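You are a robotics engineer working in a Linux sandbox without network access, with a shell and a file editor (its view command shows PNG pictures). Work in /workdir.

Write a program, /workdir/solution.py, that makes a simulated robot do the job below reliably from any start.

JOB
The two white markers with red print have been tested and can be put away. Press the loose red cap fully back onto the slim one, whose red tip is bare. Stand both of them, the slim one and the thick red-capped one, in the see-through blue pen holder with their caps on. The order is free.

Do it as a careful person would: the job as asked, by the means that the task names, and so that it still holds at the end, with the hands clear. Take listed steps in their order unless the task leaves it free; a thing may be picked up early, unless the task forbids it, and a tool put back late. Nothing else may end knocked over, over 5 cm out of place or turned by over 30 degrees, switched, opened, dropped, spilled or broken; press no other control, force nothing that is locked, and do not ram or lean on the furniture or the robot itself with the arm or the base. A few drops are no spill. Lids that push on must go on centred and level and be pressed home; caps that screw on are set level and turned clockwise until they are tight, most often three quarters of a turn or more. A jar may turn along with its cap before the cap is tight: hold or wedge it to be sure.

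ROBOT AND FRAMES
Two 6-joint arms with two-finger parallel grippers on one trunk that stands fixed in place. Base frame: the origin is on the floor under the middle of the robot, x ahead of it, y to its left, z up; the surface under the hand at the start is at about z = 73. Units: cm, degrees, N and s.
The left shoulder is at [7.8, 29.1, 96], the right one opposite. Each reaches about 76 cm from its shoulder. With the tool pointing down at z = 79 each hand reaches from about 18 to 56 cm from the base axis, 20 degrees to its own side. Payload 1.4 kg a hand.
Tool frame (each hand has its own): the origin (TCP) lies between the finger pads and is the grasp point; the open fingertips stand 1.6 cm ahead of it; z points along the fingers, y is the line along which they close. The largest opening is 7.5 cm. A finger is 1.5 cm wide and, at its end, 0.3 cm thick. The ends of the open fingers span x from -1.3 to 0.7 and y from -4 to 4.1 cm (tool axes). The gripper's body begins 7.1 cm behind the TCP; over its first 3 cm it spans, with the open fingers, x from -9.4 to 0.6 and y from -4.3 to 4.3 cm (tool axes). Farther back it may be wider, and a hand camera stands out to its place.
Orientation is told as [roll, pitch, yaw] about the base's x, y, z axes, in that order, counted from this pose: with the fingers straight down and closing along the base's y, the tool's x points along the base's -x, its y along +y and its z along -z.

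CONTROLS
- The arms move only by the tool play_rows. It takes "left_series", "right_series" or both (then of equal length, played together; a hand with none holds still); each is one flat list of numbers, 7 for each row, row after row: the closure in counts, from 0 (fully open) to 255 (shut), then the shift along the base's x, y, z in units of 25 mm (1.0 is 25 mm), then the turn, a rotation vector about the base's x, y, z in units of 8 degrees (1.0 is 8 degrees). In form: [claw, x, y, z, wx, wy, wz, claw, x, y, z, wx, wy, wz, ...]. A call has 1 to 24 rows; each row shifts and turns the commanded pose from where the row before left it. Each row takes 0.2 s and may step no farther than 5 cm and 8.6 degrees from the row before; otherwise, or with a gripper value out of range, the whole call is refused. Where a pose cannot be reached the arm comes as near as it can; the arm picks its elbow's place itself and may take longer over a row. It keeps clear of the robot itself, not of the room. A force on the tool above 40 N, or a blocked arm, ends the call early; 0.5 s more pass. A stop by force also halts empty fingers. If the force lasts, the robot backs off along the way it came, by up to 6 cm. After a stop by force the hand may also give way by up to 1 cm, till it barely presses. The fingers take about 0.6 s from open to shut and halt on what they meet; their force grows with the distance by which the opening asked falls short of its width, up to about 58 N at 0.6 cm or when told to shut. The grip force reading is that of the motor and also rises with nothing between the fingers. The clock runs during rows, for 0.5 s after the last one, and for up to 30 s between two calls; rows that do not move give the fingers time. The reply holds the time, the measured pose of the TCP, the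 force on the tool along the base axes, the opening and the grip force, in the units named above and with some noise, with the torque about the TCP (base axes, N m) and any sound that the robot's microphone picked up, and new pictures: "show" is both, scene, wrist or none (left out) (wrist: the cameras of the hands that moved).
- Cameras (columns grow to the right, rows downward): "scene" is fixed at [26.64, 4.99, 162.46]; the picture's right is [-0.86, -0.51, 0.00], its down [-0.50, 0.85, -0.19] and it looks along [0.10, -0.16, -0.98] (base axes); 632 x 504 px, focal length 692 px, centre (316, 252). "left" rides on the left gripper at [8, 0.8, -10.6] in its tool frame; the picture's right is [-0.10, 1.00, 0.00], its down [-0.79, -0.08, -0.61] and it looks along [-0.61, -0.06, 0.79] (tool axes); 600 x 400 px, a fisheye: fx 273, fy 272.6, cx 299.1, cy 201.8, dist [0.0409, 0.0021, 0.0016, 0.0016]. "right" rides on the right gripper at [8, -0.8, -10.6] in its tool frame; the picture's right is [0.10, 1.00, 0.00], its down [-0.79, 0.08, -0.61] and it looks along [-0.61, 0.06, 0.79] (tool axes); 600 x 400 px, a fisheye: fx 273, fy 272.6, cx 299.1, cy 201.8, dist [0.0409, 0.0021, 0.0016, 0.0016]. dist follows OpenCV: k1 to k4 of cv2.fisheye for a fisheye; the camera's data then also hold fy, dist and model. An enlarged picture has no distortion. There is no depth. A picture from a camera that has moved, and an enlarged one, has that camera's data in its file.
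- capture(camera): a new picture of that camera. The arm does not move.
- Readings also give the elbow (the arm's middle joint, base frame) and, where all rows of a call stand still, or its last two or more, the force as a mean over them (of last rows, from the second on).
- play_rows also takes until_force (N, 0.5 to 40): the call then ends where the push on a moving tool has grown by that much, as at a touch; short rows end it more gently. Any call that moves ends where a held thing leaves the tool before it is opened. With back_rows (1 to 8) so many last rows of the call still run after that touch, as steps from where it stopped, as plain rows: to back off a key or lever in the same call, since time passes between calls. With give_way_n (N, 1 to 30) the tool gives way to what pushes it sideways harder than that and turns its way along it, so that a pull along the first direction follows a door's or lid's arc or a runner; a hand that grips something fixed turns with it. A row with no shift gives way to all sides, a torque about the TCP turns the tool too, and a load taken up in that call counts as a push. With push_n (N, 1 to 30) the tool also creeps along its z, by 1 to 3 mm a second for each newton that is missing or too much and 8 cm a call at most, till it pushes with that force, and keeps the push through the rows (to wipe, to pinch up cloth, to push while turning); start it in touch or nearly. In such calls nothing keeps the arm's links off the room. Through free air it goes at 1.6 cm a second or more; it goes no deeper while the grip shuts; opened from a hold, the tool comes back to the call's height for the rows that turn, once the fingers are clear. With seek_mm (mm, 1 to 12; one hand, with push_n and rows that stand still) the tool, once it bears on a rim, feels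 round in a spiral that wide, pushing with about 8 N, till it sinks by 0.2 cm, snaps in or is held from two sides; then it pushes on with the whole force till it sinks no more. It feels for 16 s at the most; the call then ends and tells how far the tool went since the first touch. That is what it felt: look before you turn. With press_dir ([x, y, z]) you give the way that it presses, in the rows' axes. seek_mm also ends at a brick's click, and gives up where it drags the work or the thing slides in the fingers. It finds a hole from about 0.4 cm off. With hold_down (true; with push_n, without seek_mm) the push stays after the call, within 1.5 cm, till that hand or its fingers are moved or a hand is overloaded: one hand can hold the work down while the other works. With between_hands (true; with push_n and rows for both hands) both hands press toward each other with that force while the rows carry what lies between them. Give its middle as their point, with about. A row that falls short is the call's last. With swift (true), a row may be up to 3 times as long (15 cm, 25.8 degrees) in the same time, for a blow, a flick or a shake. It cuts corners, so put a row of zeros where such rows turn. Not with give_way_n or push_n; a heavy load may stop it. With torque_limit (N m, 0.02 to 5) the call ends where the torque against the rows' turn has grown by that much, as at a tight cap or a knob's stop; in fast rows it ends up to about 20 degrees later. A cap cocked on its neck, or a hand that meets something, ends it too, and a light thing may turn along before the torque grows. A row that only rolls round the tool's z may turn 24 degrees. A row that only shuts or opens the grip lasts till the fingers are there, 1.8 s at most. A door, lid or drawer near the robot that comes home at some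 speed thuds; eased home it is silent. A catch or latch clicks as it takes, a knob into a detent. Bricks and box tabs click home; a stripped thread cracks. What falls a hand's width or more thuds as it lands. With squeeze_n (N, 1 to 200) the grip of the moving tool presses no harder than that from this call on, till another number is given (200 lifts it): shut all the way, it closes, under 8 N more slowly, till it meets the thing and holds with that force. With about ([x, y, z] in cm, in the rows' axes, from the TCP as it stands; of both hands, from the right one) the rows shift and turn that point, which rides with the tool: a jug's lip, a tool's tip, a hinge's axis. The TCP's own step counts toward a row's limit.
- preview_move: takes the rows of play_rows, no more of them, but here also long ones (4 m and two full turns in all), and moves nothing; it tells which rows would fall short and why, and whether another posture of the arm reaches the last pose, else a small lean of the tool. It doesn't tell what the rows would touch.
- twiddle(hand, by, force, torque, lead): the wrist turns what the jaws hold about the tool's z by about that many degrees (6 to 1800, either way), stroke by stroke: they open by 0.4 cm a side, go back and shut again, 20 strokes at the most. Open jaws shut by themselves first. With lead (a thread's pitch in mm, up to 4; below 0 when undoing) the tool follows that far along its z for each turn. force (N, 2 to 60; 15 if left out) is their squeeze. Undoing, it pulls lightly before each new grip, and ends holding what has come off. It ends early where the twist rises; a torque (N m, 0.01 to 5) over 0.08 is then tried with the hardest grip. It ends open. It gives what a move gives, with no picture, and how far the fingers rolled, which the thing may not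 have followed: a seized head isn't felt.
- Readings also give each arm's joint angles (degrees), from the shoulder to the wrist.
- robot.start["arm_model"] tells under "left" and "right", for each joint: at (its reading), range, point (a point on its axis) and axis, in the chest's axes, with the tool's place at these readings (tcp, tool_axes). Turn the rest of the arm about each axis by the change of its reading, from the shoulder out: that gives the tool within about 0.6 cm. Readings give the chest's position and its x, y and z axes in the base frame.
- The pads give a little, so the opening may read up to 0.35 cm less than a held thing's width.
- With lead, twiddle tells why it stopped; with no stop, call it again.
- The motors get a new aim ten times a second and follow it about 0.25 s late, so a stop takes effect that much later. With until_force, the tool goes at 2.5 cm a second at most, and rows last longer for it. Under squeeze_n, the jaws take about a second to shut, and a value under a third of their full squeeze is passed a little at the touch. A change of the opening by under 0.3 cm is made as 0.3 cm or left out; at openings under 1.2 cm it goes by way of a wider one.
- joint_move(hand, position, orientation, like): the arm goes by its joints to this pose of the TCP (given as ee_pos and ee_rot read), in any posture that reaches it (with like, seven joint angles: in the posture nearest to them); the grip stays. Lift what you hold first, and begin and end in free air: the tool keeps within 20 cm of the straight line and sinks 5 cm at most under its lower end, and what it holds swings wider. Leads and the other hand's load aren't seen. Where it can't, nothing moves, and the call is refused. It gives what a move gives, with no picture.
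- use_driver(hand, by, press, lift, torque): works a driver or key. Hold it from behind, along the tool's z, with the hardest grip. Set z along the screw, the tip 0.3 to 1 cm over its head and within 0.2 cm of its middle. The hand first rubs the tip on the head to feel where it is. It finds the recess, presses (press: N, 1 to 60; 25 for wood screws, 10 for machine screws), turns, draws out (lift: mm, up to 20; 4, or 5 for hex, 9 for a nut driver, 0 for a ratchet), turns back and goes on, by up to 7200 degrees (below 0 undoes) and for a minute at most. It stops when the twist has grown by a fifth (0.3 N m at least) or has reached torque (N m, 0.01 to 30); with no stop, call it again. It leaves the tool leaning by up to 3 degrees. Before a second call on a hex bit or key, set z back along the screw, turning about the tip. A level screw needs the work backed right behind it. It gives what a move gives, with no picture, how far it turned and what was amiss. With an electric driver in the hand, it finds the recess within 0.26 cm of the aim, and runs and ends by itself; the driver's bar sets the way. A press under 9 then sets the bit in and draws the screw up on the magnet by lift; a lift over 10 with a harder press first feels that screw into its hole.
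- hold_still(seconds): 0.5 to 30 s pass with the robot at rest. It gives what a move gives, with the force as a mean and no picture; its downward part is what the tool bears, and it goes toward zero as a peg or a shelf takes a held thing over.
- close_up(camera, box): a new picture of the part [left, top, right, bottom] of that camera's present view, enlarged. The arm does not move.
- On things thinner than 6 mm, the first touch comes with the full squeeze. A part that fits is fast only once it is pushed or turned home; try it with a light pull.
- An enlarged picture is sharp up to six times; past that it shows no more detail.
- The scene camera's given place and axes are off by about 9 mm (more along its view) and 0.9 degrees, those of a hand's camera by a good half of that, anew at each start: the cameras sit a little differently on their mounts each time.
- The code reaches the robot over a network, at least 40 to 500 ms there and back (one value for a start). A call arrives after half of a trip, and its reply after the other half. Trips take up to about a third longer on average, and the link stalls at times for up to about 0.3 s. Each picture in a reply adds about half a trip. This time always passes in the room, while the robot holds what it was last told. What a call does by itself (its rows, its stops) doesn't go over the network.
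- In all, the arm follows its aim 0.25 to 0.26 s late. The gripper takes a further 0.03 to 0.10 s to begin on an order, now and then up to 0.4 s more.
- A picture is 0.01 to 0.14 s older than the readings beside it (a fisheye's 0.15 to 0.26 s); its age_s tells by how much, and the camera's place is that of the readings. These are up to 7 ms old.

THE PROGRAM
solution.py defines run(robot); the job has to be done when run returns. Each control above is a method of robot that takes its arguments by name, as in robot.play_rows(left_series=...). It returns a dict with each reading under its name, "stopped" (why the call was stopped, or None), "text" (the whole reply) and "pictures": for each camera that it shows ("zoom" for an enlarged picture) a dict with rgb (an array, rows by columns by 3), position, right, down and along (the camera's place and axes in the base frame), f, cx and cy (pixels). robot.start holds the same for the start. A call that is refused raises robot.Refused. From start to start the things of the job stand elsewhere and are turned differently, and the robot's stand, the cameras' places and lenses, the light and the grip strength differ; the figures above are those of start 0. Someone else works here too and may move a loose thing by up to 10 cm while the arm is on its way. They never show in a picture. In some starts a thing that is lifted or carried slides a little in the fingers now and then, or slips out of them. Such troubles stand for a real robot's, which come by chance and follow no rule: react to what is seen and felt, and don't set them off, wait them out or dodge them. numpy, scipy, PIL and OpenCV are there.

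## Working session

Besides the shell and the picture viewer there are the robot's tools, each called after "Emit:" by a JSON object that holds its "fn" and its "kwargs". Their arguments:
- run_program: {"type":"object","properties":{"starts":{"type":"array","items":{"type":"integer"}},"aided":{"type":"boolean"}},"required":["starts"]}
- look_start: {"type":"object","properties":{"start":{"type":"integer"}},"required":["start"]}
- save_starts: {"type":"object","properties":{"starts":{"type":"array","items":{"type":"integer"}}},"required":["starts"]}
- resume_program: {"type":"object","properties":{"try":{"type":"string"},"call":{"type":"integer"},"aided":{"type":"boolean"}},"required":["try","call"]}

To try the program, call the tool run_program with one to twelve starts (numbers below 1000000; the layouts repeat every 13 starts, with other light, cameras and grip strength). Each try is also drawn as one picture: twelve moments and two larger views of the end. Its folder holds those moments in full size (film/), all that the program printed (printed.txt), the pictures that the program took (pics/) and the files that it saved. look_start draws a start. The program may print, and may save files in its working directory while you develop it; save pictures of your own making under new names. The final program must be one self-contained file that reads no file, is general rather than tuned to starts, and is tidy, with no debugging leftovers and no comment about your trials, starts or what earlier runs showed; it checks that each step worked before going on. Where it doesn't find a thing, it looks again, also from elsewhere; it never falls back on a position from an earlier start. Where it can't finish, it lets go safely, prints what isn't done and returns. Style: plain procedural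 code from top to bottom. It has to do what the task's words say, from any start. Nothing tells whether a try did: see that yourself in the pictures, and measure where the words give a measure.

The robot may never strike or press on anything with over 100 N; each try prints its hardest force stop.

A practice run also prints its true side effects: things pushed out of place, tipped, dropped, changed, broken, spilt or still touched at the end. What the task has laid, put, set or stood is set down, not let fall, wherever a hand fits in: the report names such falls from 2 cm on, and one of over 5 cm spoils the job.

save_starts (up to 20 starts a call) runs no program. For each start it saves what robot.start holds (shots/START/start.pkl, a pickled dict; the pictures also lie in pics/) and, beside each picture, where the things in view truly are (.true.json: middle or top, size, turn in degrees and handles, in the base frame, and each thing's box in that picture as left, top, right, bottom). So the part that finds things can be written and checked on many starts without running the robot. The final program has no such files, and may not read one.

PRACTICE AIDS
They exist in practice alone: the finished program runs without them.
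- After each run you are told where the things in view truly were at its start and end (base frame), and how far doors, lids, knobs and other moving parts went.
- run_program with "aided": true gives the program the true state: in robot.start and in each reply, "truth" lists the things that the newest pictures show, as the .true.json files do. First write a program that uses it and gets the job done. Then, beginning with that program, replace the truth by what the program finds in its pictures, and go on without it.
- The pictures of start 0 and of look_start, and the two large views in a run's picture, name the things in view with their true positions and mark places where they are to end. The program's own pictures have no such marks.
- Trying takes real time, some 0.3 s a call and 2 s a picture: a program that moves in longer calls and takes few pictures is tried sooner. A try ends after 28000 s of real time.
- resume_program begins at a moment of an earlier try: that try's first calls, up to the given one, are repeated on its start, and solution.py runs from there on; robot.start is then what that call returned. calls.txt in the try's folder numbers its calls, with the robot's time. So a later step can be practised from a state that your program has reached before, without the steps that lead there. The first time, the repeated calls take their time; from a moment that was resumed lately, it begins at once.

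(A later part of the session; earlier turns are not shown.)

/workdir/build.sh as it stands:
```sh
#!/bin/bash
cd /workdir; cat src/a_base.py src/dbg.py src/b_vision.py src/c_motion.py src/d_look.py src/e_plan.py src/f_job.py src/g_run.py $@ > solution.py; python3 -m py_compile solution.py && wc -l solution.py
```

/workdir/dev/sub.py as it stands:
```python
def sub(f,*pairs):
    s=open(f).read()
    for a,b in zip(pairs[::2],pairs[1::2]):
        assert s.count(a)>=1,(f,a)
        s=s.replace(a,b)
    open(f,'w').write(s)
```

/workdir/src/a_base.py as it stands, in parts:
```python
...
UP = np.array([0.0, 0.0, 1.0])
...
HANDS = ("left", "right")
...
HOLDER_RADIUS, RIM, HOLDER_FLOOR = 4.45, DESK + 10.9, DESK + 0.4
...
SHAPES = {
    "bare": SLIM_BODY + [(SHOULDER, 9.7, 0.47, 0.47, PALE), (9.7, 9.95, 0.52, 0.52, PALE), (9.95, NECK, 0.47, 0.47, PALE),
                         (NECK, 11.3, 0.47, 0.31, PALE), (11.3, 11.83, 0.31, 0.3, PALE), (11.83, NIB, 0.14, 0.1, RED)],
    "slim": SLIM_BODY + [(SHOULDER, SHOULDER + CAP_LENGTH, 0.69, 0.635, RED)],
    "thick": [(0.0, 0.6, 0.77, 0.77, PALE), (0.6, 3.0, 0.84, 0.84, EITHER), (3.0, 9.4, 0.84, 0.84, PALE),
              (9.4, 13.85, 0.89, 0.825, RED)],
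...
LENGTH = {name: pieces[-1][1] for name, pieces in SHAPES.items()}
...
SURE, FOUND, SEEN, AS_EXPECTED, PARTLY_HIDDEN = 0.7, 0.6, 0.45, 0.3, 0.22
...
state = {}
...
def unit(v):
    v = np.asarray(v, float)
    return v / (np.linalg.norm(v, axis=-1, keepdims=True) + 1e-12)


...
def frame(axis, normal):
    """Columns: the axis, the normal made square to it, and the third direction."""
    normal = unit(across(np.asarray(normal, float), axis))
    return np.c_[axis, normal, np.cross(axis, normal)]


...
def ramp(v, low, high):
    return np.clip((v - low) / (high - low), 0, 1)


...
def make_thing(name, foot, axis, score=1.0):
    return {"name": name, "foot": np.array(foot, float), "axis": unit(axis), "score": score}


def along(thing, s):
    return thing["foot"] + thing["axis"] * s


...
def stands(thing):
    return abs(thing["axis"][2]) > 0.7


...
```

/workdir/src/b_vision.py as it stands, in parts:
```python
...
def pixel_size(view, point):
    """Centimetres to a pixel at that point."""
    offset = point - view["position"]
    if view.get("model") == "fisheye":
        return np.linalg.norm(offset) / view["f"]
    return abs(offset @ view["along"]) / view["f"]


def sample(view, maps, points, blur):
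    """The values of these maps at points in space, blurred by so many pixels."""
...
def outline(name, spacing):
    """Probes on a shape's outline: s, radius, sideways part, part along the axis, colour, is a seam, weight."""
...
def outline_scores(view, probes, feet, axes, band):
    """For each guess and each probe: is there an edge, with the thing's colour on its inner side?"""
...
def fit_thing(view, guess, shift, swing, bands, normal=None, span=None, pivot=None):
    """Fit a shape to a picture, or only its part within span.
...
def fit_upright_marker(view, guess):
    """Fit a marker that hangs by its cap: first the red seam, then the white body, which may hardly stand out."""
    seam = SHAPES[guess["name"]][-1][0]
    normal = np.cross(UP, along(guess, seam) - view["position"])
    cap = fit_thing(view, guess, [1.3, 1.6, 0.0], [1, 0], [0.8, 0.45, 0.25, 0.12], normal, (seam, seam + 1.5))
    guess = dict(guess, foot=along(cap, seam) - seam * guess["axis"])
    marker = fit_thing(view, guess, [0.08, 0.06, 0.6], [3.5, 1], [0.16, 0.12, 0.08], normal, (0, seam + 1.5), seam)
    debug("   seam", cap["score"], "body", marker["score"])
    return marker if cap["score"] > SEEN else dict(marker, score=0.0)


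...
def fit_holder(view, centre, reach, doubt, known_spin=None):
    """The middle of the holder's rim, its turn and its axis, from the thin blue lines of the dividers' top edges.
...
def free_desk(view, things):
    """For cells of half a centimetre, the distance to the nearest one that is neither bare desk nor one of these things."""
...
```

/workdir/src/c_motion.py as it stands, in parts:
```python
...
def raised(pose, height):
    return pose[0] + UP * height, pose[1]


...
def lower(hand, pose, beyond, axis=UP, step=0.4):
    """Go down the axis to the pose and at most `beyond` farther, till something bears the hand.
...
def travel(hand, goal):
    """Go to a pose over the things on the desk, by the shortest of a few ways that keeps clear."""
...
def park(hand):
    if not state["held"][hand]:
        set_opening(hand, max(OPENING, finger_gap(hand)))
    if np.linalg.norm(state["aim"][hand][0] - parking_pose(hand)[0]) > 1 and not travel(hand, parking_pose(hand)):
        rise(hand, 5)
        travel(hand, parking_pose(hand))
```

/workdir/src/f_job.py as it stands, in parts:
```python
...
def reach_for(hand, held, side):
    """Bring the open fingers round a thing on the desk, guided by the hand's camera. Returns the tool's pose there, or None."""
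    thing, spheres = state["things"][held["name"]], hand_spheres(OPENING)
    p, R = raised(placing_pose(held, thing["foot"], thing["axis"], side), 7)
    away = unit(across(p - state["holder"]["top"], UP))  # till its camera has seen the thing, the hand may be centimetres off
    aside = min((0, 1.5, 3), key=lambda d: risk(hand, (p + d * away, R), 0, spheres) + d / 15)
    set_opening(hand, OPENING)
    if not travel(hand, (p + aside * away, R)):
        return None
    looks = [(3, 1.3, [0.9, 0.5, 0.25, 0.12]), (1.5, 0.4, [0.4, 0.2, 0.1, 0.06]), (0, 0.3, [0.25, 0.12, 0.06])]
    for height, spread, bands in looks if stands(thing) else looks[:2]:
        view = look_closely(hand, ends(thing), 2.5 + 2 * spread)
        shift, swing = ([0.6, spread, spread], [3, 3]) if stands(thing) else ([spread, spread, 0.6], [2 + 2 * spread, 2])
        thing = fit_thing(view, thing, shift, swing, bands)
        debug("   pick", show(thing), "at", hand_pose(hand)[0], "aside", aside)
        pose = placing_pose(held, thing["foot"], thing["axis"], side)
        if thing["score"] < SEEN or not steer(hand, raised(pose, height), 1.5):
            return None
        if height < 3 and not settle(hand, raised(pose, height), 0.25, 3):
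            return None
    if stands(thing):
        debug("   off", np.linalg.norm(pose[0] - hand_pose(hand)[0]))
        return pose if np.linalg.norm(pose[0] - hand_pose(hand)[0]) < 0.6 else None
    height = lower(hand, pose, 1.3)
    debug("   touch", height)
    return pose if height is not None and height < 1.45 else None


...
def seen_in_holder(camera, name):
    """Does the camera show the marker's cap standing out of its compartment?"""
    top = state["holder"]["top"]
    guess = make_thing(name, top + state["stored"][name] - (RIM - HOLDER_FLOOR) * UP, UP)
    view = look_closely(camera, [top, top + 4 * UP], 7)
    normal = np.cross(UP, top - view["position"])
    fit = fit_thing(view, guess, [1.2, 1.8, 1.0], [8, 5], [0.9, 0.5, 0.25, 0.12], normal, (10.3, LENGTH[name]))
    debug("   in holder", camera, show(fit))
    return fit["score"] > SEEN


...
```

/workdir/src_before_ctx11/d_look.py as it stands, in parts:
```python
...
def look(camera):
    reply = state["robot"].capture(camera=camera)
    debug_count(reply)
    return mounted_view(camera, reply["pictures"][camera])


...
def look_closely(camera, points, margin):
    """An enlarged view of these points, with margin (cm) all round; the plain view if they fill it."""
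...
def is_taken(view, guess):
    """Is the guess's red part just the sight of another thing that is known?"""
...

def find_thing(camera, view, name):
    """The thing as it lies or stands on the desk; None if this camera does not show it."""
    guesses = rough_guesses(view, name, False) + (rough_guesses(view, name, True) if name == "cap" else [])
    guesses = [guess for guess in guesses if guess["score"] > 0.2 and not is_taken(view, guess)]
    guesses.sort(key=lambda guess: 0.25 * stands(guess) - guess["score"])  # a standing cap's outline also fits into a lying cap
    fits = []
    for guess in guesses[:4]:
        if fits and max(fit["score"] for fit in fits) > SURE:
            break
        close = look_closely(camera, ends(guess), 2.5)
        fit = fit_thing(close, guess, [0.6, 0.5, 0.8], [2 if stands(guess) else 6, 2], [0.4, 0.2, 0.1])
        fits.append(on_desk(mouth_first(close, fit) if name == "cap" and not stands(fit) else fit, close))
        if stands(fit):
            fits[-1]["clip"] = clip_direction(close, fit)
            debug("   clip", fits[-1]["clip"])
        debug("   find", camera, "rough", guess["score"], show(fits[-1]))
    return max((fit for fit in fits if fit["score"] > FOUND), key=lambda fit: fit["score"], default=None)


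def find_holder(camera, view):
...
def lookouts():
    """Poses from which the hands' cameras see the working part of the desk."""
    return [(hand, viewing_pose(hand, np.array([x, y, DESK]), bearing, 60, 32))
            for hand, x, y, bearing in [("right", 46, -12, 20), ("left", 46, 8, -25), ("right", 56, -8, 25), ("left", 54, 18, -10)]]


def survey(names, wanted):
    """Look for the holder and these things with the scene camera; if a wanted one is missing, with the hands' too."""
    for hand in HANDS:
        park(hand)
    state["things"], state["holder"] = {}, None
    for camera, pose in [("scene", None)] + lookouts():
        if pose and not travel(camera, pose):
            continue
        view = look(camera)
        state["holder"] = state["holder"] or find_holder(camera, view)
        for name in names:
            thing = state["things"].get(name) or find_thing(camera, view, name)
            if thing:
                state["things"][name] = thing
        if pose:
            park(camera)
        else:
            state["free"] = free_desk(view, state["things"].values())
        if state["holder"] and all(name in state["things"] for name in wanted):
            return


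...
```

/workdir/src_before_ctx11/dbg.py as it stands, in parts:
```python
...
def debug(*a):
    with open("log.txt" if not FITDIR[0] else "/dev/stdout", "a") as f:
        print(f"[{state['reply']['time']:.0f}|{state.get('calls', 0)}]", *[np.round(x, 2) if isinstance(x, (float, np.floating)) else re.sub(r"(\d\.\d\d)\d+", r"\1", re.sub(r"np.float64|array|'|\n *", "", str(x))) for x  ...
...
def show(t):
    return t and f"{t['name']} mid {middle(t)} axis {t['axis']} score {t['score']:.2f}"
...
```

```bash
cd /workdir && cp -r src src_before_ctx12 && cat dev/sub.py && cat > /tmp/e.py <<'E'
exec(open('/workdir/dev/sub.py').read())
sub('d_look.py', '''    guesses = [guess for guess in guesses if guess["score"] > 0.2 and not is_taken(view, guess)]
    guesses.sort(key=lambda guess: 0.25 * stands(guess) - guess["score"])  # a standing cap's outline also fits into a lying cap
    fits = []
    for guess in guesses[:4]:
        if fits and max(fit["score"] for fit in fits) > SURE:
            break
''','''    guesses = [guess for guess in guesses if guess["score"] > 0.2 and not is_taken(view, guess)]
    fits = []
    for guess in sorted(guesses, key=lambda guess: -guess["score"])[:4]:
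        if len(fits) >= (2 if name == "cap" else 1) and max(fit["score"] for fit in fits) > SURE:
            break
''','''    return max((fit for fit in fits if fit["score"] > FOUND), key=lambda fit: fit["score"], default=None)
''','''    return max((fit for fit in fits if fit["score"] > FOUND), key=lambda fit: credit(view, fit), default=None)
''','''def find_thing(camera, view, name):''','''def credit(view, fit):
    """The fit's score, made comparable between a standing cap and a lying one.

    From straight above, a standing cap's outline also fits into a lying cap; from aslant, the two may look alike."""
    steepness = unit(view["position"] - fit["foot"])[2]
    return fit["score"] + stands(fit) * (0.05 - 0.15 * ramp(steepness, 0.76, 0.84))


def find_thing(camera, view, name):''',
'''def survey(names, wanted):
    """Look for the holder and these things with the scene camera; if a wanted one is missing, with the hands' too."""
    for hand in HANDS:
        park(hand)
    state["things"], state["holder"] = {}, None
    for camera, pose in [("scene", None)] + lookouts():
        if pose and not travel(camera, pose):
            continue
        view = look(camera)
        state["holder"] = state["holder"] or find_holder(camera, view)
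        for name in names:
            thing = state["things"].get(name) or find_thing(camera, view, name)
            if thing:
                state["things"][name] = thing
        if pose:
            park(camera)
        else:
            state["free"] = free_desk(view, state["things"].values())
        if state["holder"] and all(name in state["things"] for name in wanted):
            return
''','''def note_things(camera, names):
    """Look for these things, and for the holder if it is missing. Returns the view and the names of those not seen."""
    view, missing = look(camera), []
    state["holder"] = state["holder"] or find_holder(camera, view)
    for name in names:
        known = state["things"].pop(name, None)
        thing = find_thing(camera, view, name)
        missing += [] if thing else [name]
        if thing or known:
            state["things"][name] = thing or known
    return view, missing


def survey(names, wanted):
    """Look for the holder and these things with the scene camera, then with the free hands' for wanted ones.

    That is for those that are missing, and for all after tries have failed, since the scene camera may mistake one."""
    for hand in HANDS:
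        park(hand)
    state["things"], state["holder"] = {}, None
    view, missing = note_things("scene", names)
    state["free"] = free_desk(view, state["things"].values())
    doubted = [name for name in wanted if name in missing or state["failures"] in (2, 3)]
    for hand, pose in lookouts():
        if (doubted or not state["holder"]) and not state["held"][hand] and travel(hand, pose):
            _, doubted = note_things(hand, doubted)
            park(hand)
''')
sub('b_vision.py','''    seam = SHAPES[guess["name"]][-1][0]
    normal = np.cross(UP, along(guess, seam) - view["position"])
    cap = fit_thing(view, guess, [1.3, 1.6, 0.0], [1, 0], [0.8, 0.45, 0.25, 0.12], normal, (seam, seam + 1.5))
    guess = dict(guess, foot=along(cap, seam) - seam * guess["axis"])
    marker = fit_thing(view, guess, [0.08, 0.06, 0.6], [3.5, 1], [0.16, 0.12, 0.08], normal, (0, seam + 1.5), seam)
''','''    name, seam = guess["name"], SHAPES[guess["name"]][-1][0]
    normal = frame(guess["axis"], np.cross(UP, along(guess, seam) - view["position"]))[:, 1]
    cap = fit_thing(view, guess, [1.3, 1.6, 0.0], [1, 0], [0.8, 0.45, 0.25, 0.12], normal, (seam, seam + 1.5))
    axes = unit(guess["axis"] + np.radians(np.arange(-12, 12.1, 0.25))[:, None] * normal)
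    feet, probes = along(cap, seam) - seam * axes, outline(name, 0.4)
    probes = probes[probes[:, 0] < seam]
    edges = outline_scores(view, probes, feet, axes, 0.12) @ probes[:, 6] / probes[:, 6].sum()
    # Unlike the clutter behind it, the body looks the same all along.
    spines = feet[:, None] + axes[:, None] * np.arange(0.5, seam - 0.3, 0.3)[:, None]
    tones = [sample(view, ["tone"], spines + d * normal, 0.06 / pixel_size(view, feet[0]))[0] for d in (-0.45, 0, 0.45)]
    clutter = ramp(np.linalg.norm(np.diff(tones, axis=2), axis=-1), 0.05, 0.3).mean((0, 2))
    best = np.argmax(edges - 0.5 * clutter)
    guess = make_thing(name, feet[best], axes[best])
    marker = fit_thing(view, guess, [0.08, 0.06, 0.6], [0.4, 1], [0.12, 0.08], normal, (0, seam + 1.5), seam)
''')
sub('f_job.py','''        thing = fit_thing(view, thing, shift, swing, bands)
        debug("   pick"''','''        fits = [fit_thing(view, thing, shift, swing, some) for some in (bands, bands[-2:])]  # glare may mislead wide bands
        thing = max(fits, key=lambda fit: fit["score"])
        debug("   pick"''',
'''    height = lower(hand, pose, 1.3)
    debug("   touch", height)
    return pose if height is not None and height < 1.45 else None
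''','''    height = lower(hand, pose, 2.5)
    debug("   touch", height)
    return raised(pose, height) if height is not None and -2.3 < height < 1.45 else None
''',
'''    top = state["holder"]["top"]
    guess = make_thing(name, top + state["stored"][name] - (RIM - HOLDER_FLOOR) * UP, UP)
    view = look_closely(camera, [top, top + 4 * UP], 7)
    normal = np.cross(UP, top - view["position"])
    fit = fit_thing(view, guess, [1.2, 1.8, 1.0], [8, 5], [0.9, 0.5, 0.25, 0.12], normal, (10.3, LENGTH[name]))
    debug("   in holder", camera, show(fit))
    return fit["score"] > SEEN
''','''    known, depth = state["holder"], RIM - HOLDER_FLOOR
    view = look_closely(camera, [known["top"], known["top"] + 4 * UP], 7)
    holder = fit_holder(view, known["top"], 7, 3, known["spin"])
    mouth = holder["top"] + state["stored"][name]
    guess = make_thing(name, mouth - depth * holder["axis"], holder["axis"])
    normal = unit(np.cross(UP, mouth - view["position"]))
    fit = fit_thing(view, guess, [0.3, 0.6, 0.6], [5, 4], [0.5, 0.25, 0.12], normal, (depth, LENGTH[name]))
    debug("   in holder", camera, holder["score"], show(fit), (along(fit, depth) - mouth) @ normal, (along(fit, depth) - mouth)[2])
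    return holder["score"] > FOUND and fit["score"] > SEEN and abs((along(fit, depth) - mouth) @ normal) < 2
''')
E
python3 /tmp/e.py && ./build.sh
```

```text
def sub(f,*pairs):
    s=open(f).read()
    for a,b in zip(pairs[::2],pairs[1::2]):
        assert s.count(a)>=1,(f,a)
        s=s.replace(a,b)
    open(f,'w').write(s)Traceback (most recent call last):
  File "/tmp/e.py", line 2, in <module>
    sub('d_look.py', '''    guesses = [guess for guess in guesses if guess["score"] > 0.2 and not is_taken(view, guess)]
    ~~~^^^^^^^^^^^^^^^^^^^^^^^^^^^^^^^^^^^^^^^^^^^^^^^^^^^^^^^^^^^^^^^^^^^^^^^^^^^^^^^^^^^^^^^^^^^^^^^^^^^^^^^^^^^^^^^^^
        guesses.sort(key=lambda guess: 0.25 * stands(guess) - guess["score"])  # a standing cap's outline also fits into a lying cap
        ^^^^^^^^^^^^^^^^^^^^^^^^^^^^^^^^^^^^^^^^^^^^^^^^^^^^^^^^^^^^^^^^^^^^^^^^^^^^^^^^^^^^^^^^^^^^^^^^^^^^^^^^^^^^^^^^^^^^^^^^^^^^
    ...<66 lines>...
                park(hand)
                ^^^^^^^^^^
    ''')
    ^^^^
  File "<string>", line 2, in sub
FileNotFoundError: [Errno 2] No such file or directory: 'd_look.py'
```

```bash
cd /workdir/src && python3 /tmp/e.py && cd .. && ./build.sh
```

```text
1851 solution.py
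```

Emit:
{"fn": "run_program", "kwargs": {"starts": [718,716,715,728,729,730,731,732,733,735,736,737]}}

```text
start 718: the program ran to its end; ended at 270 s after 233 calls; force stops 0; side effects: none; picture: runs/037_start718/film.png
truly, at the start (base frame, cm): red ink permanent marker middle [39.8, 5.4, 73.8], turned 179.0 degrees; pen holder top [50.2, -4.5, 73.4], turned 12.0 degrees; red ink slim permanent marker middle [40.0, -11.6, 73.6], turned 180.0 degrees; slim permanent marker cap middle [29.9, -3.0, 75.1], turned 180.0 degrees; refillable permanent marker cap middle [41.8, 16.4, 73.8], turned 117.0 degrees; permanent marker cap middle [39.7, 0.3, 73.8], turned 179.0 degrees; black ink refillable permanent marker middle [46.4, 18.7, 73.8], turned 117.0 degrees; pen holder middle [50.2, -4.5, 78.4], turned 12.0 degrees; fineliner middle [49.3, -10.6, 73.5], turned -139.0 degrees; rubber stamp middle [44.0, 32.0, 76.9], turned -160.0 degrees; fineliner cap middle [52.8, -14.5, 73.6], turned -139.0 degrees; slim permanent marker cap middle [60.9, 4.3, 73.7], turned 28.0 degrees; curled top note middle [58.7, -22.2, 75.9], its own corners [[63.0, -21.7, 79.0], [54.7, -23.8, 79.0], [54.8, -24.6, 73.6], [63.2, -22.5, 73.6]], 36% lying open; slim whiteboard marker cap middle [64.3, 8.5, 73.7], turned 20.0 degrees; sticky note pad middle [58.2, -20.2, 73.3], turned -166.0 degrees; click pen middle [58.0, -21.2, 74.0], turned 104.0 degrees
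truly, at the end (base frame, cm): red ink permanent marker middle [51.1, -7.2, 80.0], turned 92.0 degrees; pen holder top [50.2, -4.5, 73.4], turned 12.0 degrees; red ink slim permanent marker middle [50.3, -2.2, 79.9], turned -45.0 degrees; rubber stamp middle [44.0, 32.0, 76.9], turned -160.0 degrees; refillable permanent marker cap middle [41.8, 16.4, 73.8], turned 117.0 degrees; black ink refillable permanent marker middle [46.4, 18.7, 73.8], turned 117.0 degrees; ink pad middle [45.0, 46.0, 73.8], turned 180.0 degrees; permanent marker cap middle [51.1, -7.1, 85.2], turned 92.0 degrees; fineliner middle [49.3, -10.6, 73.5], turned -139.0 degrees; fineliner cap middle [52.8, -14.5, 73.6], turned -139.0 degrees; slim permanent marker cap middle [50.3, -2.2, 85.0], turned 152.0 degrees; curled top note middle [58.7, -22.2, 75.9], its own corners [[63.0, -21.7, 79.0], [54.7, -23.8, 79.0], [54.8, -24.6, 73.6], [63.2, -22.5, 73.6]], 36% lying open; pen holder middle [50.2, -4.5, 78.4], turned 12.0 degrees; click pen middle [58.0, -21.2, 74.0], turned 104.0 degrees; sticky note pad middle [58.2, -20.2, 73.3], turned -166.0 degrees; block of packing slips middle [59.0, 37.5, 73.5], turned -172.0 degrees
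truly, parts that move: click pen button slides from 0 (shut) to 8 (open) mm: -0 at the start, -0 to -0 on the way, -0 at the end

start 716: the program ran to its end; ended at 351 s after 285 calls; force stops 0; side effects: none; picture: runs/037_start716/film.png
truly, at the start (base frame, cm): red ink permanent marker middle [49.8, 10.4, 73.8], turned 179.0 degrees; pen holder top [58.8, -1.6, 73.4], turned 71.0 degrees; red ink slim permanent marker middle [50.0, -6.6, 73.6], turned 180.0 degrees; slim permanent marker cap middle [39.9, 2.0, 75.1], turned 180.0 degrees; refillable permanent marker cap middle [51.8, 21.4, 73.8], turned 117.0 degrees; permanent marker cap middle [49.7, 5.3, 73.8], turned 179.0 degrees; pen holder middle [58.8, -1.6, 78.4], turned 71.0 degrees; black ink refillable permanent marker middle [56.4, 23.7, 73.8], turned 117.0 degrees; rubber stamp middle [54.0, 37.0, 76.9], turned -160.0 degrees; fineliner middle [63.6, -5.5, 73.5], turned -79.0 degrees; curled top note middle [68.7, -17.2, 75.9], its own corners [[73.0, -16.7, 79.0], [64.7, -18.8, 79.0], [64.8, -19.6, 73.6], [73.2, -17.5, 73.6]], 36% lying open; sticky note pad middle [68.2, -15.2, 73.3], turned -166.0 degrees; click pen middle [68.0, -16.2, 74.0], turned 104.0 degrees; fineliner cap middle [68.7, -4.5, 73.6], turned -79.0 degrees; slim permanent marker cap middle [70.9, 9.3, 73.7], turned 28.0 degrees; click pen button middle [74.4, -14.7, 74.0], slid to -0.0 (shut 0.0, open 0.8)
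truly, at the end (base frame, cm): red ink permanent marker middle [61.4, -3.0, 80.0], turned 87.0 degrees; pen holder top [58.8, -1.6, 73.4], turned 71.0 degrees; red ink slim permanent marker middle [56.9, -0.7, 79.9], turned 71.0 degrees; refillable permanent marker cap middle [51.8, 21.4, 73.8], turned 117.0 degrees; rubber stamp middle [54.0, 37.0, 76.9], turned -160.0 degrees; black ink refillable permanent marker middle [56.4, 23.7, 73.8], turned 117.0 degrees; ink pad middle [55.0, 51.0, 73.8], turned 180.0 degrees; slim permanent marker cap middle [56.9, -0.7, 85.0], turned 71.0 degrees
truly, parts that move: click pen button slides from 0 (shut) to 8 (open) mm: -0 at the start, -0 to -0 on the way, -0 at the end

start 715: the program ran to its end; ended at 268 s after 226 calls; force stops 0; side effects: none; picture: runs/037_start715/film.png
truly, at the start (base frame, cm): red ink permanent marker middle [44.8, 0.4, 73.8], turned 179.0 degrees; pen holder top [55.2, -6.3, 73.4], turned -153.0 degrees; red ink slim permanent marker middle [45.0, -16.6, 73.6], turned 180.0 degrees; slim permanent marker cap middle [34.9, -8.0, 75.1], turned 180.0 degrees; permanent marker cap middle [44.7, -4.7, 73.8], turned 179.0 degrees; pen holder middle [55.2, -6.3, 78.4], turned -153.0 degrees; refillable permanent marker cap middle [46.8, 11.4, 73.8], turned 117.0 degrees; fineliner cap middle [50.1, 2.7, 73.6], turned 56.0 degrees; fineliner middle [54.5, -0.2, 73.5], turned 56.0 degrees; curled top note middle [63.7, -27.2, 75.9], its own corners [[68.0, -26.7, 79.0], [59.6, -28.8, 79.0], [59.8, -29.6, 73.6], [68.2, -27.5, 73.6]], 36% lying open; sticky note pad middle [63.2, -25.2, 73.3], turned -166.0 degrees; click pen middle [63.0, -26.2, 74.0], turned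 104.0 degrees; black ink refillable permanent marker middle [51.4, 13.7, 73.8], turned 117.0 degrees; rubber stamp middle [49.0, 27.0, 76.9], turned -160.0 degrees; click pen button middle [69.4, -24.7, 74.0], slid to -0.0 (shut 0.0, open 0.8); slim permanent marker cap middle [65.9, -0.7, 73.7], turned 28.0 degrees
truly, at the end (base frame, cm): red ink permanent marker middle [56.3, -8.7, 80.0], turned 90.0 degrees; red ink slim permanent marker middle [54.8, -4.3, 79.9], turned 68.0 degrees; rubber stamp middle [49.0, 27.0, 76.9], turned -160.0 degrees; ink pad middle [50.0, 41.0, 73.8], turned 180.0 degrees; refillable permanent marker cap middle [46.8, 11.4, 73.8], turned 117.0 degrees; black ink refillable permanent marker middle [51.4, 13.7, 73.8], turned 117.0 degrees; permanent marker cap middle [56.3, -8.6, 85.2], turned 90.0 degrees; slim permanent marker cap middle [54.7, -4.4, 85.0], turned -139.0 degrees; marker refill pot middle [50.0, 56.0, 76.5], turned -120.0 degrees; pen holder middle [55.2, -6.3, 78.4], turned -153.0 degrees; fineliner cap middle [50.1, 2.7, 73.6], turned 56.0 degrees; curled top note middle [63.7, -27.2, 75.9], its own corners [[68.0, -26.7, 79.0], [59.6, -28.8, 79.0], [59.8, -29.6, 73.6], [68.2, -27.5, 73.6]], 36% lying open; click pen middle [63.0, -26.2, 74.0], turned 104.0 degrees; sticky note pad middle [63.2, -25.2, 73.3], turned -166.0 degrees; block of packing slips middle [64.0, 32.5, 73.5], turned -172.0 degrees
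truly, parts that move: click pen button slides from 0 (shut) to 8 (open) mm: -0 at the start, -0 to -0 on the way, -0 at the end

start 728: the program ran to its end; ended at 321 s after 273 calls; force stops 0; side effects: none; picture: runs/037_start728/film.png
truly, at the start (base frame, cm): red ink permanent marker middle [44.8, 0.4, 73.8], turned 179.0 degrees; pen holder top [55.2, -6.3, 73.4], turned -153.0 degrees; red ink slim permanent marker middle [45.0, -16.6, 73.6], turned 180.0 degrees; slim permanent marker cap middle [34.9, -8.0, 75.1], turned 180.0 degrees; ink pad middle [50.0, 41.0, 73.8], turned 180.0 degrees; permanent marker cap middle [44.7, -4.7, 73.8], turned 179.0 degrees; rubber stamp middle [49.0, 27.0, 76.9], turned -160.0 degrees; marker refill pot middle [50.0, 56.0, 76.5], turned -120.0 degrees; pen holder middle [55.2, -6.3, 78.4], turned -153.0 degrees; curled top note middle [63.7, -27.2, 75.9], its own corners [[68.0, -26.7, 79.0], [59.6, -28.8, 79.0], [59.8, -29.6, 73.6], [68.2, -27.5, 73.6]], 36% lying open; mesh pen pot middle [50.5, 69.0, 77.9], turned 180.0 degrees; click pen middle [63.0, -26.2, 74.0], turned 104.0 degrees; sticky note pad middle [63.2, -25.2, 73.3], turned -166.0 degrees; fineliner cap middle [50.1, 2.7, 73.6], turned 56.0 degrees; fineliner middle [54.5, -0.2, 73.5], turned 56.0 degrees; refillable permanent marker cap middle [46.8, 11.4, 73.8], turned 117.0 degrees
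truly, at the end (base frame, cm): red ink permanent marker middle [56.5, -8.8, 80.0], turned 88.0 degrees; pen holder top [55.2, -6.3, 73.4], turned -153.0 degrees; red ink slim permanent marker middle [54.7, -4.2, 79.9], turned 84.0 degrees; rubber stamp middle [49.0, 27.0, 76.9], turned -160.0 degrees; ink pad middle [50.0, 41.0, 73.8], turned 180.0 degrees; refillable permanent marker cap middle [46.8, 11.4, 73.8], turned 117.0 degrees; black ink refillable permanent marker middle [51.4, 13.7, 73.8], turned 117.0 degrees; permanent marker cap middle [56.5, -8.7, 85.2], turned 88.0 degrees; slim permanent marker cap middle [54.7, -4.1, 85.0], turned 100.0 degrees; marker refill pot middle [50.0, 56.0, 76.5], turned -120.0 degrees; pen holder middle [55.2, -6.3, 78.4], turned -153.0 degrees; fineliner cap middle [50.1, 2.7, 73.6], turned 56.0 degrees; curled top note middle [63.7, -27.2, 75.9], its own corners [[68.0, -26.7, 79.0], [59.6, -28.8, 79.0], [59.8, -29.6, 73.6], [68.2, -27.5, 73.6]], 36% lying open; click pen middle [63.0, -26.2, 74.0], turned 104.0 degrees; sticky note pad middle [63.2, -25.2, 73.3], turned -166.0 degrees; block of packing slips middle [64.0, 32.5, 73.5], turned -172.0 degrees

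start 729: the program ran to its end; ended at 348 s after 301 calls; force stops 0; side effects: none; picture: runs/037_start729/film.png
truly, at the start (base frame, cm): red ink permanent marker middle [49.8, 10.4, 73.8], turned 179.0 degrees; pen holder top [58.8, -1.6, 73.4], turned 71.0 degrees; red ink slim permanent marker middle [50.0, -6.6, 73.6], turned 180.0 degrees; slim permanent marker cap middle [39.9, 2.0, 75.1], turned 180.0 degrees; permanent marker cap middle [49.7, 5.3, 73.8], turned 179.0 degrees; pen holder middle [58.8, -1.6, 78.4], turned 71.0 degrees; rubber stamp middle [54.0, 37.0, 76.9], turned -160.0 degrees; fineliner middle [63.6, -5.5, 73.5], turned -79.0 degrees; ink pad middle [55.0, 51.0, 73.8], turned 180.0 degrees; refillable permanent marker cap middle [51.8, 21.4, 73.8], turned 117.0 degrees; marker refill pot middle [55.0, 66.0, 76.5], turned -120.0 degrees; curled top note middle [68.7, -17.2, 75.9], its own corners [[73.0, -16.7, 79.0], [64.7, -18.8, 79.0], [64.8, -19.6, 73.6], [73.2, -17.5, 73.6]], 36% lying open; sticky note pad middle [68.2, -15.2, 73.3], turned -166.0 degrees; click pen middle [68.0, -16.2, 74.0], turned 104.0 degrees; fineliner cap middle [68.7, -4.5, 73.6], turned -79.0 degrees
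truly, at the end (base frame, cm): red ink permanent marker middle [61.2, -3.1, 80.0], turned 89.0 degrees; pen holder top [58.8, -1.6, 73.4], turned 71.0 degrees; red ink slim permanent marker middle [56.9, -0.9, 79.9], turned 87.0 degrees; refillable permanent marker cap middle [51.8, 21.4, 73.8], turned 117.0 degrees; rubber stamp middle [54.0, 37.0, 76.9], turned -160.0 degrees; black ink refillable permanent marker middle [56.4, 23.7, 73.8], turned 117.0 degrees; ink pad middle [55.0, 51.0, 73.8], turned 180.0 degrees; slim permanent marker cap middle [56.9, -0.8, 85.0], turned 70.0 degrees
truly, parts that move: click pen button slides from 0 (shut) to 8 (open) mm: -0 at the start, -0 to -0 on the way, -0 at the end

start 730: the program ran to its end; ended at 360 s after 269 calls; force stops 0; side effects: none; picture: runs/037_start730/film.png
truly, at the start (base frame, cm): red ink permanent marker middle [39.8, 10.4, 73.8], turned 179.0 degrees; pen holder top [48.6, -3.0, 73.4], turned 45.0 degrees; red ink slim permanent marker middle [40.0, -6.6, 73.6], turned 180.0 degrees; refillable permanent marker cap middle [41.8, 21.4, 73.8], turned 117.0 degrees; permanent marker cap middle [39.7, 5.3, 73.8], turned 179.0 degrees; slim permanent marker cap middle [29.9, 2.0, 75.1], turned 180.0 degrees; black ink refillable permanent marker middle [46.4, 23.7, 73.8], turned 117.0 degrees; pen holder middle [48.6, -3.0, 78.4], turned 45.0 degrees; rubber stamp middle [44.0, 37.0, 76.9], turned -160.0 degrees; fineliner middle [51.1, -8.6, 73.5], turned -106.0 degrees; slim permanent marker cap middle [60.9, 9.3, 73.7], turned 28.0 degrees; slim whiteboard marker cap middle [64.3, 13.5, 73.7], turned 20.0 degrees; black ink slim permanent marker middle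 [63.3, 4.8, 73.7], turned 28.0 degrees; fineliner cap middle [56.2, -10.0, 73.6], turned -106.0 degrees; curled top note middle [58.7, -17.2, 75.9], its own corners [[63.0, -16.7, 79.0], [54.7, -18.8, 79.0], [54.8, -19.6, 73.6], [63.2, -17.5, 73.6]], 36% lying open; black ink slim whiteboard marker middle [66.0, 8.7, 73.7], turned 20.0 degrees
truly, at the end (base frame, cm): red ink permanent marker middle [50.4, -5.2, 80.0], turned 76.0 degrees; pen holder top [48.6, -3.0, 73.4], turned 45.0 degrees; red ink slim permanent marker middle [47.4, -1.1, 79.9], turned 39.0 degrees; refillable permanent marker cap middle [41.8, 21.4, 73.8], turned 117.0 degrees; rubber stamp middle [44.0, 37.0, 76.9], turned -160.0 degrees; black ink refillable permanent marker middle [46.4, 23.7, 73.8], turned 117.0 degrees; permanent marker cap middle [50.4, -5.1, 85.2], turned 76.0 degrees; ink pad middle [45.0, 51.0, 73.8], turned 180.0 degrees; slim permanent marker cap middle [47.4, -1.2, 85.0], turned -133.0 degrees; fineliner middle [51.1, -8.6, 73.5], turned -106.0 degrees; pen holder middle [48.6, -3.0, 78.4], turned 45.0 degrees; curled top note middle [58.7, -17.2, 75.9], its own corners [[63.0, -16.7, 79.0], [54.7, -18.8, 79.0], [54.8, -19.6, 73.6], [63.2, -17.5, 73.6]], 36% lying open; click pen middle [58.0, -16.2, 74.0], turned 104.0 degrees; block of packing slips middle [59.0, 42.5, 73.5], turned -172.0 degrees; sticky note pad middle [58.2, -15.2, 73.3], turned -166.0 degrees; fineliner cap middle [56.2, -10.0, 73.6], turned -106.0 degrees
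truly, parts that move: click pen button slides from 0 (shut) to 8 (open) mm: -0 at the start, -0 to -0 on the way, -0 at the end

start 731: the program ran to its end; ended at 371 s after 271 calls; force stops 0; side effects: none; picture: runs/037_start731/film.png
truly, at the start (base frame, cm): red ink permanent marker middle [39.8, 5.4, 73.8], turned 179.0 degrees; pen holder top [50.2, -4.5, 73.4], turned 12.0 degrees; red ink slim permanent marker middle [40.0, -11.6, 73.6], turned 180.0 degrees; slim permanent marker cap middle [29.9, -3.0, 75.1], turned 180.0 degrees; fineliner middle [49.3, -10.6, 73.5], turned -139.0 degrees; refillable permanent marker cap middle [41.8, 16.4, 73.8], turned 117.0 degrees; pen holder middle [50.2, -4.5, 78.4], turned 12.0 degrees; fineliner cap middle [52.8, -14.5, 73.6], turned -139.0 degrees; permanent marker cap middle [39.7, 0.3, 73.8], turned 179.0 degrees; curled top note middle [58.7, -22.2, 75.9], its own corners [[63.0, -21.7, 79.0], [54.7, -23.8, 79.0], [54.8, -24.6, 73.6], [63.2, -22.5, 73.6]], 36% lying open; black ink refillable permanent marker middle [46.4, 18.7, 73.8], turned 117.0 degrees; click pen middle [58.0, -21.2, 74.0], turned 104.0 degrees; sticky note pad middle [58.2, -20.2, 73.3], turned -166.0 degrees; rubber stamp middle [44.0, 32.0, 76.9], turned -160.0 degrees; slim permanent marker cap middle [60.9, 4.3, 73.7], turned 28.0 degrees; black ink slim permanent marker middle [63.3, -0.2, 73.7], turned 28.0 degrees
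truly, at the end (base frame, cm): red ink permanent marker middle [50.8, -7.1, 80.0], turned 104.0 degrees; pen holder top [50.2, -4.5, 73.4], turned 12.0 degrees; red ink slim permanent marker middle [50.2, -2.4, 79.9], turned -78.0 degrees; rubber stamp middle [44.0, 32.0, 76.9], turned -160.0 degrees; refillable permanent marker cap middle [41.8, 16.4, 73.8], turned 117.0 degrees; black ink refillable permanent marker middle [46.4, 18.7, 73.8], turned 117.0 degrees; ink pad middle [45.0, 46.0, 73.8], turned 180.0 degrees; permanent marker cap middle [50.7, -7.1, 85.2], turned 104.0 degrees; fineliner middle [49.3, -10.6, 73.5], turned -139.0 degrees; fineliner cap middle [52.8, -14.5, 73.6], turned -139.0 degrees; slim permanent marker cap middle [50.2, -2.4, 85.0], turned -125.0 degrees; curled top note middle [58.7, -22.2, 75.9], its own corners [[63.0, -21.7, 79.0], [54.7, -23.8, 79.0], [54.8, -24.6, 73.6], [63.2, -22.5, 73.6]], 36% lying open; pen holder middle [50.2, -4.5, 78.4], turned 12.0 degrees; block of packing slips middle [59.0, 37.5, 73.5], turned -172.0 degrees; click pen middle [58.0, -21.2, 74.0], turned 104.0 degrees; sticky note pad middle [58.2, -20.2, 73.3], turned -166.0 degrees
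truly, parts that move: click pen button slides from 0 (shut) to 8 (open) mm: -0 at the start, -0 to -0 on the way, -0 at the end

start 732: the program ran to its end; ended at 329 s after 246 calls; force stops 0; side effects: none; picture: runs/037_start732/film.png
truly, at the start (base frame, cm): red ink permanent marker middle [49.8, 0.4, 73.8], turned 179.0 degrees; pen holder top [59.8, -9.7, 73.4], turned 158.0 degrees; red ink slim permanent marker middle [50.0, -16.6, 73.6], turned 180.0 degrees; slim permanent marker cap middle [39.9, -8.0, 75.1], turned 180.0 degrees; refillable permanent marker cap middle [51.8, 11.4, 73.8], turned 117.0 degrees; permanent marker cap middle [49.7, -4.7, 73.8], turned 179.0 degrees; black ink refillable permanent marker middle [56.4, 13.7, 73.8], turned 117.0 degrees; rubber stamp middle [54.0, 27.0, 76.9], turned -160.0 degrees; pen holder middle [59.8, -9.7, 78.4], turned 158.0 degrees; fineliner cap middle [63.2, 0.0, 73.6], turned 7.0 degrees; fineliner middle [64.0, -5.2, 73.5], turned 7.0 degrees; curled top note middle [68.7, -27.2, 75.9], its own corners [[73.0, -26.7, 79.0], [64.6, -28.8, 79.0], [64.8, -29.6, 73.6], [73.2, -27.5, 73.6]], 36% lying open; sticky note pad middle [68.2, -25.2, 73.3], turned -166.0 degrees; click pen middle [68.0, -26.2, 74.0], turned 104.0 degrees; slim permanent marker cap middle [70.9, -0.7, 73.7], turned 28.0 degrees
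truly, at the end (base frame, cm): red ink permanent marker middle [62.1, -11.1, 80.0], turned 86.0 degrees; pen holder top [59.8, -9.7, 73.4], turned 158.0 degrees; red ink slim permanent marker middle [58.0, -8.5, 79.9], turned 111.0 degrees; rubber stamp middle [54.0, 27.0, 76.9], turned -160.0 degrees; refillable permanent marker cap middle [51.8, 11.4, 73.8], turned 117.0 degrees; ink pad middle [55.0, 41.0, 73.8], turned 180.0 degrees; slim permanent marker cap middle [58.0, -8.5, 85.0], turned 107.0 degrees; black ink refillable permanent marker middle [56.4, 13.7, 73.8], turned 117.0 degrees; permanent marker cap middle [62.1, -11.0, 85.2], turned 86.0 degrees; pen holder middle [59.8, -9.7, 78.4], turned 158.0 degrees; marker refill pot middle [55.0, 56.0, 76.5], turned -120.0 degrees
truly, parts that move: click pen button slides from 0 (shut) to 8 (open) mm: -0 at the start, -0 to -0 on the way, -0 at the end

start 733: the program ran to its end; ended at 291 s after 231 calls; force stops 0; side effects: none; picture: runs/037_start733/film.png
truly, at the start (base frame, cm): red ink permanent marker middle [49.8, 0.4, 73.8], turned 179.0 degrees; pen holder top [60.0, -8.1, 73.4], turned 87.0 degrees; red ink slim permanent marker middle [50.0, -16.6, 73.6], turned 180.0 degrees; slim permanent marker cap middle [39.9, -8.0, 75.1], turned 180.0 degrees; refillable permanent marker cap middle [51.8, 11.4, 73.8], turned 117.0 degrees; permanent marker cap middle [49.7, -4.7, 73.8], turned 179.0 degrees; black ink refillable permanent marker middle [56.4, 13.7, 73.8], turned 117.0 degrees; rubber stamp middle [54.0, 27.0, 76.9], turned -160.0 degrees; pen holder middle [60.0, -8.1, 78.4], turned 87.0 degrees; fineliner middle [65.6, -10.6, 73.5], turned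 -64.0 degrees
truly, at the end (base frame, cm): red ink permanent marker middle [59.8, -10.5, 80.0], turned 117.0 degrees; pen holder top [60.0, -8.1, 73.4], turned 87.0 degrees; red ink slim permanent marker middle [61.0, -6.0, 79.9], turned 68.0 degrees; rubber stamp middle [54.0, 27.0, 76.9], turned -160.0 degrees; refillable permanent marker cap middle [51.8, 11.4, 73.8], turned 117.0 degrees; ink pad middle [55.0, 41.0, 73.8], turned 180.0 degrees; permanent marker cap middle [59.7, -10.5, 85.2], turned 117.0 degrees; black ink refillable permanent marker middle [56.4, 13.7, 73.8], turned 117.0 degrees; marker refill pot middle [55.0, 56.0, 76.5], turned -120.0 degrees; slim permanent marker cap middle [61.0, -6.0, 85.0], turned 65.0 degrees; pen holder middle [60.0, -8.1, 78.4], turned 87.0 degrees
truly, parts that move: click pen button slides from 0 (shut) to 8 (open) mm: -0 at the start, -0 to -0 on the way, -0 at the end

start 735: the program ran to its end; ended at 428 s after 279 calls; force stops 0; side effects: none; picture: runs/037_start735/film.png
truly, at the start (base frame, cm): red ink permanent marker middle [44.8, 10.4, 73.8], turned 179.0 degrees; pen holder top [56.1, -1.5, 73.4], turned 82.0 degrees; red ink slim permanent marker middle [45.0, -6.6, 73.6], turned 180.0 degrees; slim permanent marker cap middle [34.9, 2.0, 75.1], turned 180.0 degrees; refillable permanent marker cap middle [46.8, 21.4, 73.8], turned 117.0 degrees; permanent marker cap middle [44.7, 5.3, 73.8], turned 179.0 degrees; pen holder middle [56.1, -1.5, 78.4], turned 82.0 degrees; black ink refillable permanent marker middle [51.4, 23.7, 73.8], turned 117.0 degrees; rubber stamp middle [49.0, 37.0, 76.9], turned -160.0 degrees; fineliner middle [61.5, -4.4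, 73.5], turned -68.0 degrees; curled top note middle [63.7, -17.2, 75.9], its own corners [[68.0, -16.7, 79.0], [59.7, -18.8, 79.0], [59.8, -19.6, 73.6], [68.2, -17.5, 73.6]], 36% lying open; sticky note pad middle [63.2, -15.2, 73.3], turned -166.0 degrees; click pen middle [63.0, -16.2, 74.0], turned 104.0 degrees; slim permanent marker cap middle [65.9, 9.3, 73.7], turned 28.0 degrees
truly, at the end (base frame, cm): red ink permanent marker middle [59.2, -2.4, 80.0], turned 78.0 degrees; pen holder top [56.7, -1.1, 73.4], turned 75.0 degrees; red ink slim permanent marker middle [55.7, -0.6, 80.9], turned 91.0 degrees; refillable permanent marker cap middle [46.8, 21.4, 73.8], turned 117.0 degrees; rubber stamp middle [49.0, 37.0, 76.9], turned -160.0 degrees; black ink refillable permanent marker middle [51.4, 23.7, 73.8], turned 117.0 degrees; ink pad middle [50.0, 51.0, 73.8], turned 180.0 degrees; slim permanent marker cap middle [55.7, -0.6, 86.0], turned 107.0 degrees; permanent marker cap middle [59.2, -2.3, 85.2], turned 78.0 degrees; curled top note middle [63.7, -17.2, 75.9], its own corners [[68.0, -16.7, 79.0], [59.7, -18.8, 79.0], [59.8, -19.6, 73.6], [68.2, -17.5, 73.6]], 36% lying open
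truly, parts that move: click pen button slides from 0 (shut) to 8 (open) mm: -0 at the start, -0 to -0 on the way, -0 at the end

start 736: the program ran to its end; ended at 372 s after 255 calls; force stops 0; side effects: none; picture: runs/037_start736/film.png
truly, at the start (base frame, cm): red ink permanent marker middle [44.8, 0.4, 73.8], turned 179.0 degrees; pen holder top [53.9, -10.3, 73.4], turned -23.0 degrees; red ink slim permanent marker middle [45.0, -16.6, 73.6], turned 180.0 degrees; slim permanent marker cap middle [34.9, -8.0, 75.1], turned 180.0 degrees; refillable permanent marker cap middle [46.8, 11.4, 73.8], turned 117.0 degrees; fineliner cap middle [50.3, -20.0, 73.6], turned -174.0 degrees; fineliner middle [49.7, -14.8, 73.5], turned -174.0 degrees; permanent marker cap middle [44.7, -4.7, 73.8], turned 179.0 degrees; black ink refillable permanent marker middle [51.4, 13.7, 73.8], turned 117.0 degrees; pen holder middle [53.9, -10.3, 78.4], turned -23.0 degrees; rubber stamp middle [49.0, 27.0, 76.9], turned -160.0 degrees; curled top note middle [63.7, -27.2, 75.9], its own corners [[68.0, -26.7, 79.0], [59.6, -28.8, 79.0], [59.8, -29.6, 73.6], [68.2, -27.5, 73.6]], 36% lying open; sticky note pad middle [63.2, -25.2, 73.3], turned -166.0 degrees; click pen middle [63.0, -26.2, 74.0], turned 104.0 degrees; slim permanent marker cap middle [65.9, -0.7, 73.7], turned 28.0 degrees; click pen button middle [69.4, -24.7, 74.0], slid to -0.0 (shut 0.0, open 0.8)
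truly, at the end (base frame, cm): red ink permanent marker middle [56.3, -11.8, 80.0], turned 96.0 degrees; red ink slim permanent marker middle [52.3, -9.3, 79.9], turned 92.0 degrees; rubber stamp middle [49.0, 27.0, 76.9], turned -160.0 degrees; fineliner cap middle [50.3, -20.0, 73.6], turned -174.0 degrees; slim permanent marker cap middle [52.3, -9.4, 85.0], turned -127.0 degrees; ink pad middle [50.0, 41.0, 73.8], turned 180.0 degrees; refillable permanent marker cap middle [46.8, 11.4, 73.8], turned 117.0 degrees; fineliner middle [49.7, -14.8, 73.5], turned -174.0 degrees; permanent marker cap middle [56.3, -11.7, 85.2], turned 96.0 degrees; black ink refillable permanent marker middle [51.4, 13.7, 73.8], turned 117.0 degrees; pen holder middle [53.9, -10.3, 78.4], turned -23.0 degrees; marker refill pot middle [50.0, 56.0, 76.5], turned -120.0 degrees; curled top note middle [63.7, -27.2, 75.9], its own corners [[68.0, -26.7, 79.0], [59.6, -28.8, 79.0], [59.8, -29.6, 73.6], [68.2, -27.5, 73.6]], 36% lying open; click pen middle [63.0, -26.2, 74.0], turned 104.0 degrees; sticky note pad middle [63.2, -25.2, 73.3], turned -166.0 degrees; block of packing slips middle [64.0, 32.5, 73.5], turned -172.0 degrees
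truly, parts that move: click pen button slides from 0 (shut) to 8 (open) mm: -0 at the start, -0 to -0 on the way, -0 at the end

start 737: the program ran to its end; ended at 263 s after 217 calls; force stops 0; side effects: none; picture: runs/037_start737/film.png
truly, at the start (base frame, cm): red ink permanent marker middle [44.8, 5.4, 73.8], turned 179.0 degrees; pen holder top [56.0, -3.9, 73.4], turned 9.0 degrees; red ink slim permanent marker middle [45.0, -11.6, 73.6], turned 180.0 degrees; refillable permanent marker cap middle [46.8, 16.4, 73.8], turned 117.0 degrees; slim permanent marker cap middle [34.9, -3.0, 75.1], turned 180.0 degrees; black ink refillable permanent marker middle [51.4, 18.7, 73.8], turned 117.0 degrees; permanent marker cap middle [44.7, 0.3, 73.8], turned 179.0 degrees; rubber stamp middle [49.0, 32.0, 76.9], turned -160.0 degrees; fineliner middle [54.8, -9.9, 73.5], turned -142.0 degrees; pen holder middle [56.0, -3.9, 78.4], turned 9.0 degrees; fineliner cap middle [58.1, -14.0, 73.6], turned -141.0 degrees; curled top note middle [63.7, -22.2, 75.9], its own corners [[68.0, -21.7, 79.0], [59.7, -23.8, 79.0], [59.8, -24.6, 73.6], [68.2, -22.5, 73.6]], 36% lying open; click pen middle [63.0, -21.2, 74.0], turned 104.0 degrees; sticky note pad middle [63.2, -20.2, 73.3], turned -166.0 degrees; slim permanent marker cap middle [65.9, 4.3, 73.7], turned 28.0 degrees; slim whiteboard marker cap middle [69.3, 8.5, 73.7], turned 20.0 degrees
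truly, at the end (base frame, cm): red ink permanent marker middle [56.5, -6.5, 80.0], turned 80.0 degrees; pen holder top [56.0, -3.9, 73.4], turned 9.0 degrees; red ink slim permanent marker middle [55.8, -1.4, 79.9], turned 70.0 degrees; rubber stamp middle [49.0, 32.0, 76.9], turned -160.0 degrees; refillable permanent marker cap middle [46.8, 16.4, 73.8], turned 117.0 degrees; black ink refillable permanent marker middle [51.4, 18.7, 73.8], turned 117.0 degrees; ink pad middle [50.0, 46.0, 73.8], turned 180.0 degrees; permanent marker cap middle [56.5, -6.5, 85.2], turned 80.0 degrees; fineliner middle [54.8, -9.9, 73.5], turned -142.0 degrees; fineliner cap middle [58.1, -14.0, 73.6], turned -141.0 degrees; slim permanent marker cap middle [55.7, -1.4, 85.0], turned -143.0 degrees; curled top note middle [63.7, -22.2, 75.9], its own corners [[68.0, -21.7, 79.0], [59.7, -23.8, 79.0], [59.8, -24.6, 73.6], [68.2, -22.5, 73.6]], 36% lying open; pen holder middle [56.0, -3.9, 78.4], turned 9.0 degrees; marker refill pot middle [50.0, 61.0, 76.5], turned -120.0 degrees; click pen middle [63.0, -21.2, 74.0], turned 104.0 degrees; sticky note pad middle [63.2, -20.2, 73.3], turned -166.0 degrees
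truly, parts that move: click pen button slides from 0 (shut) to 8 (open) mm: -0 at the start, -0 to -0 on the way, -0 at the end
```

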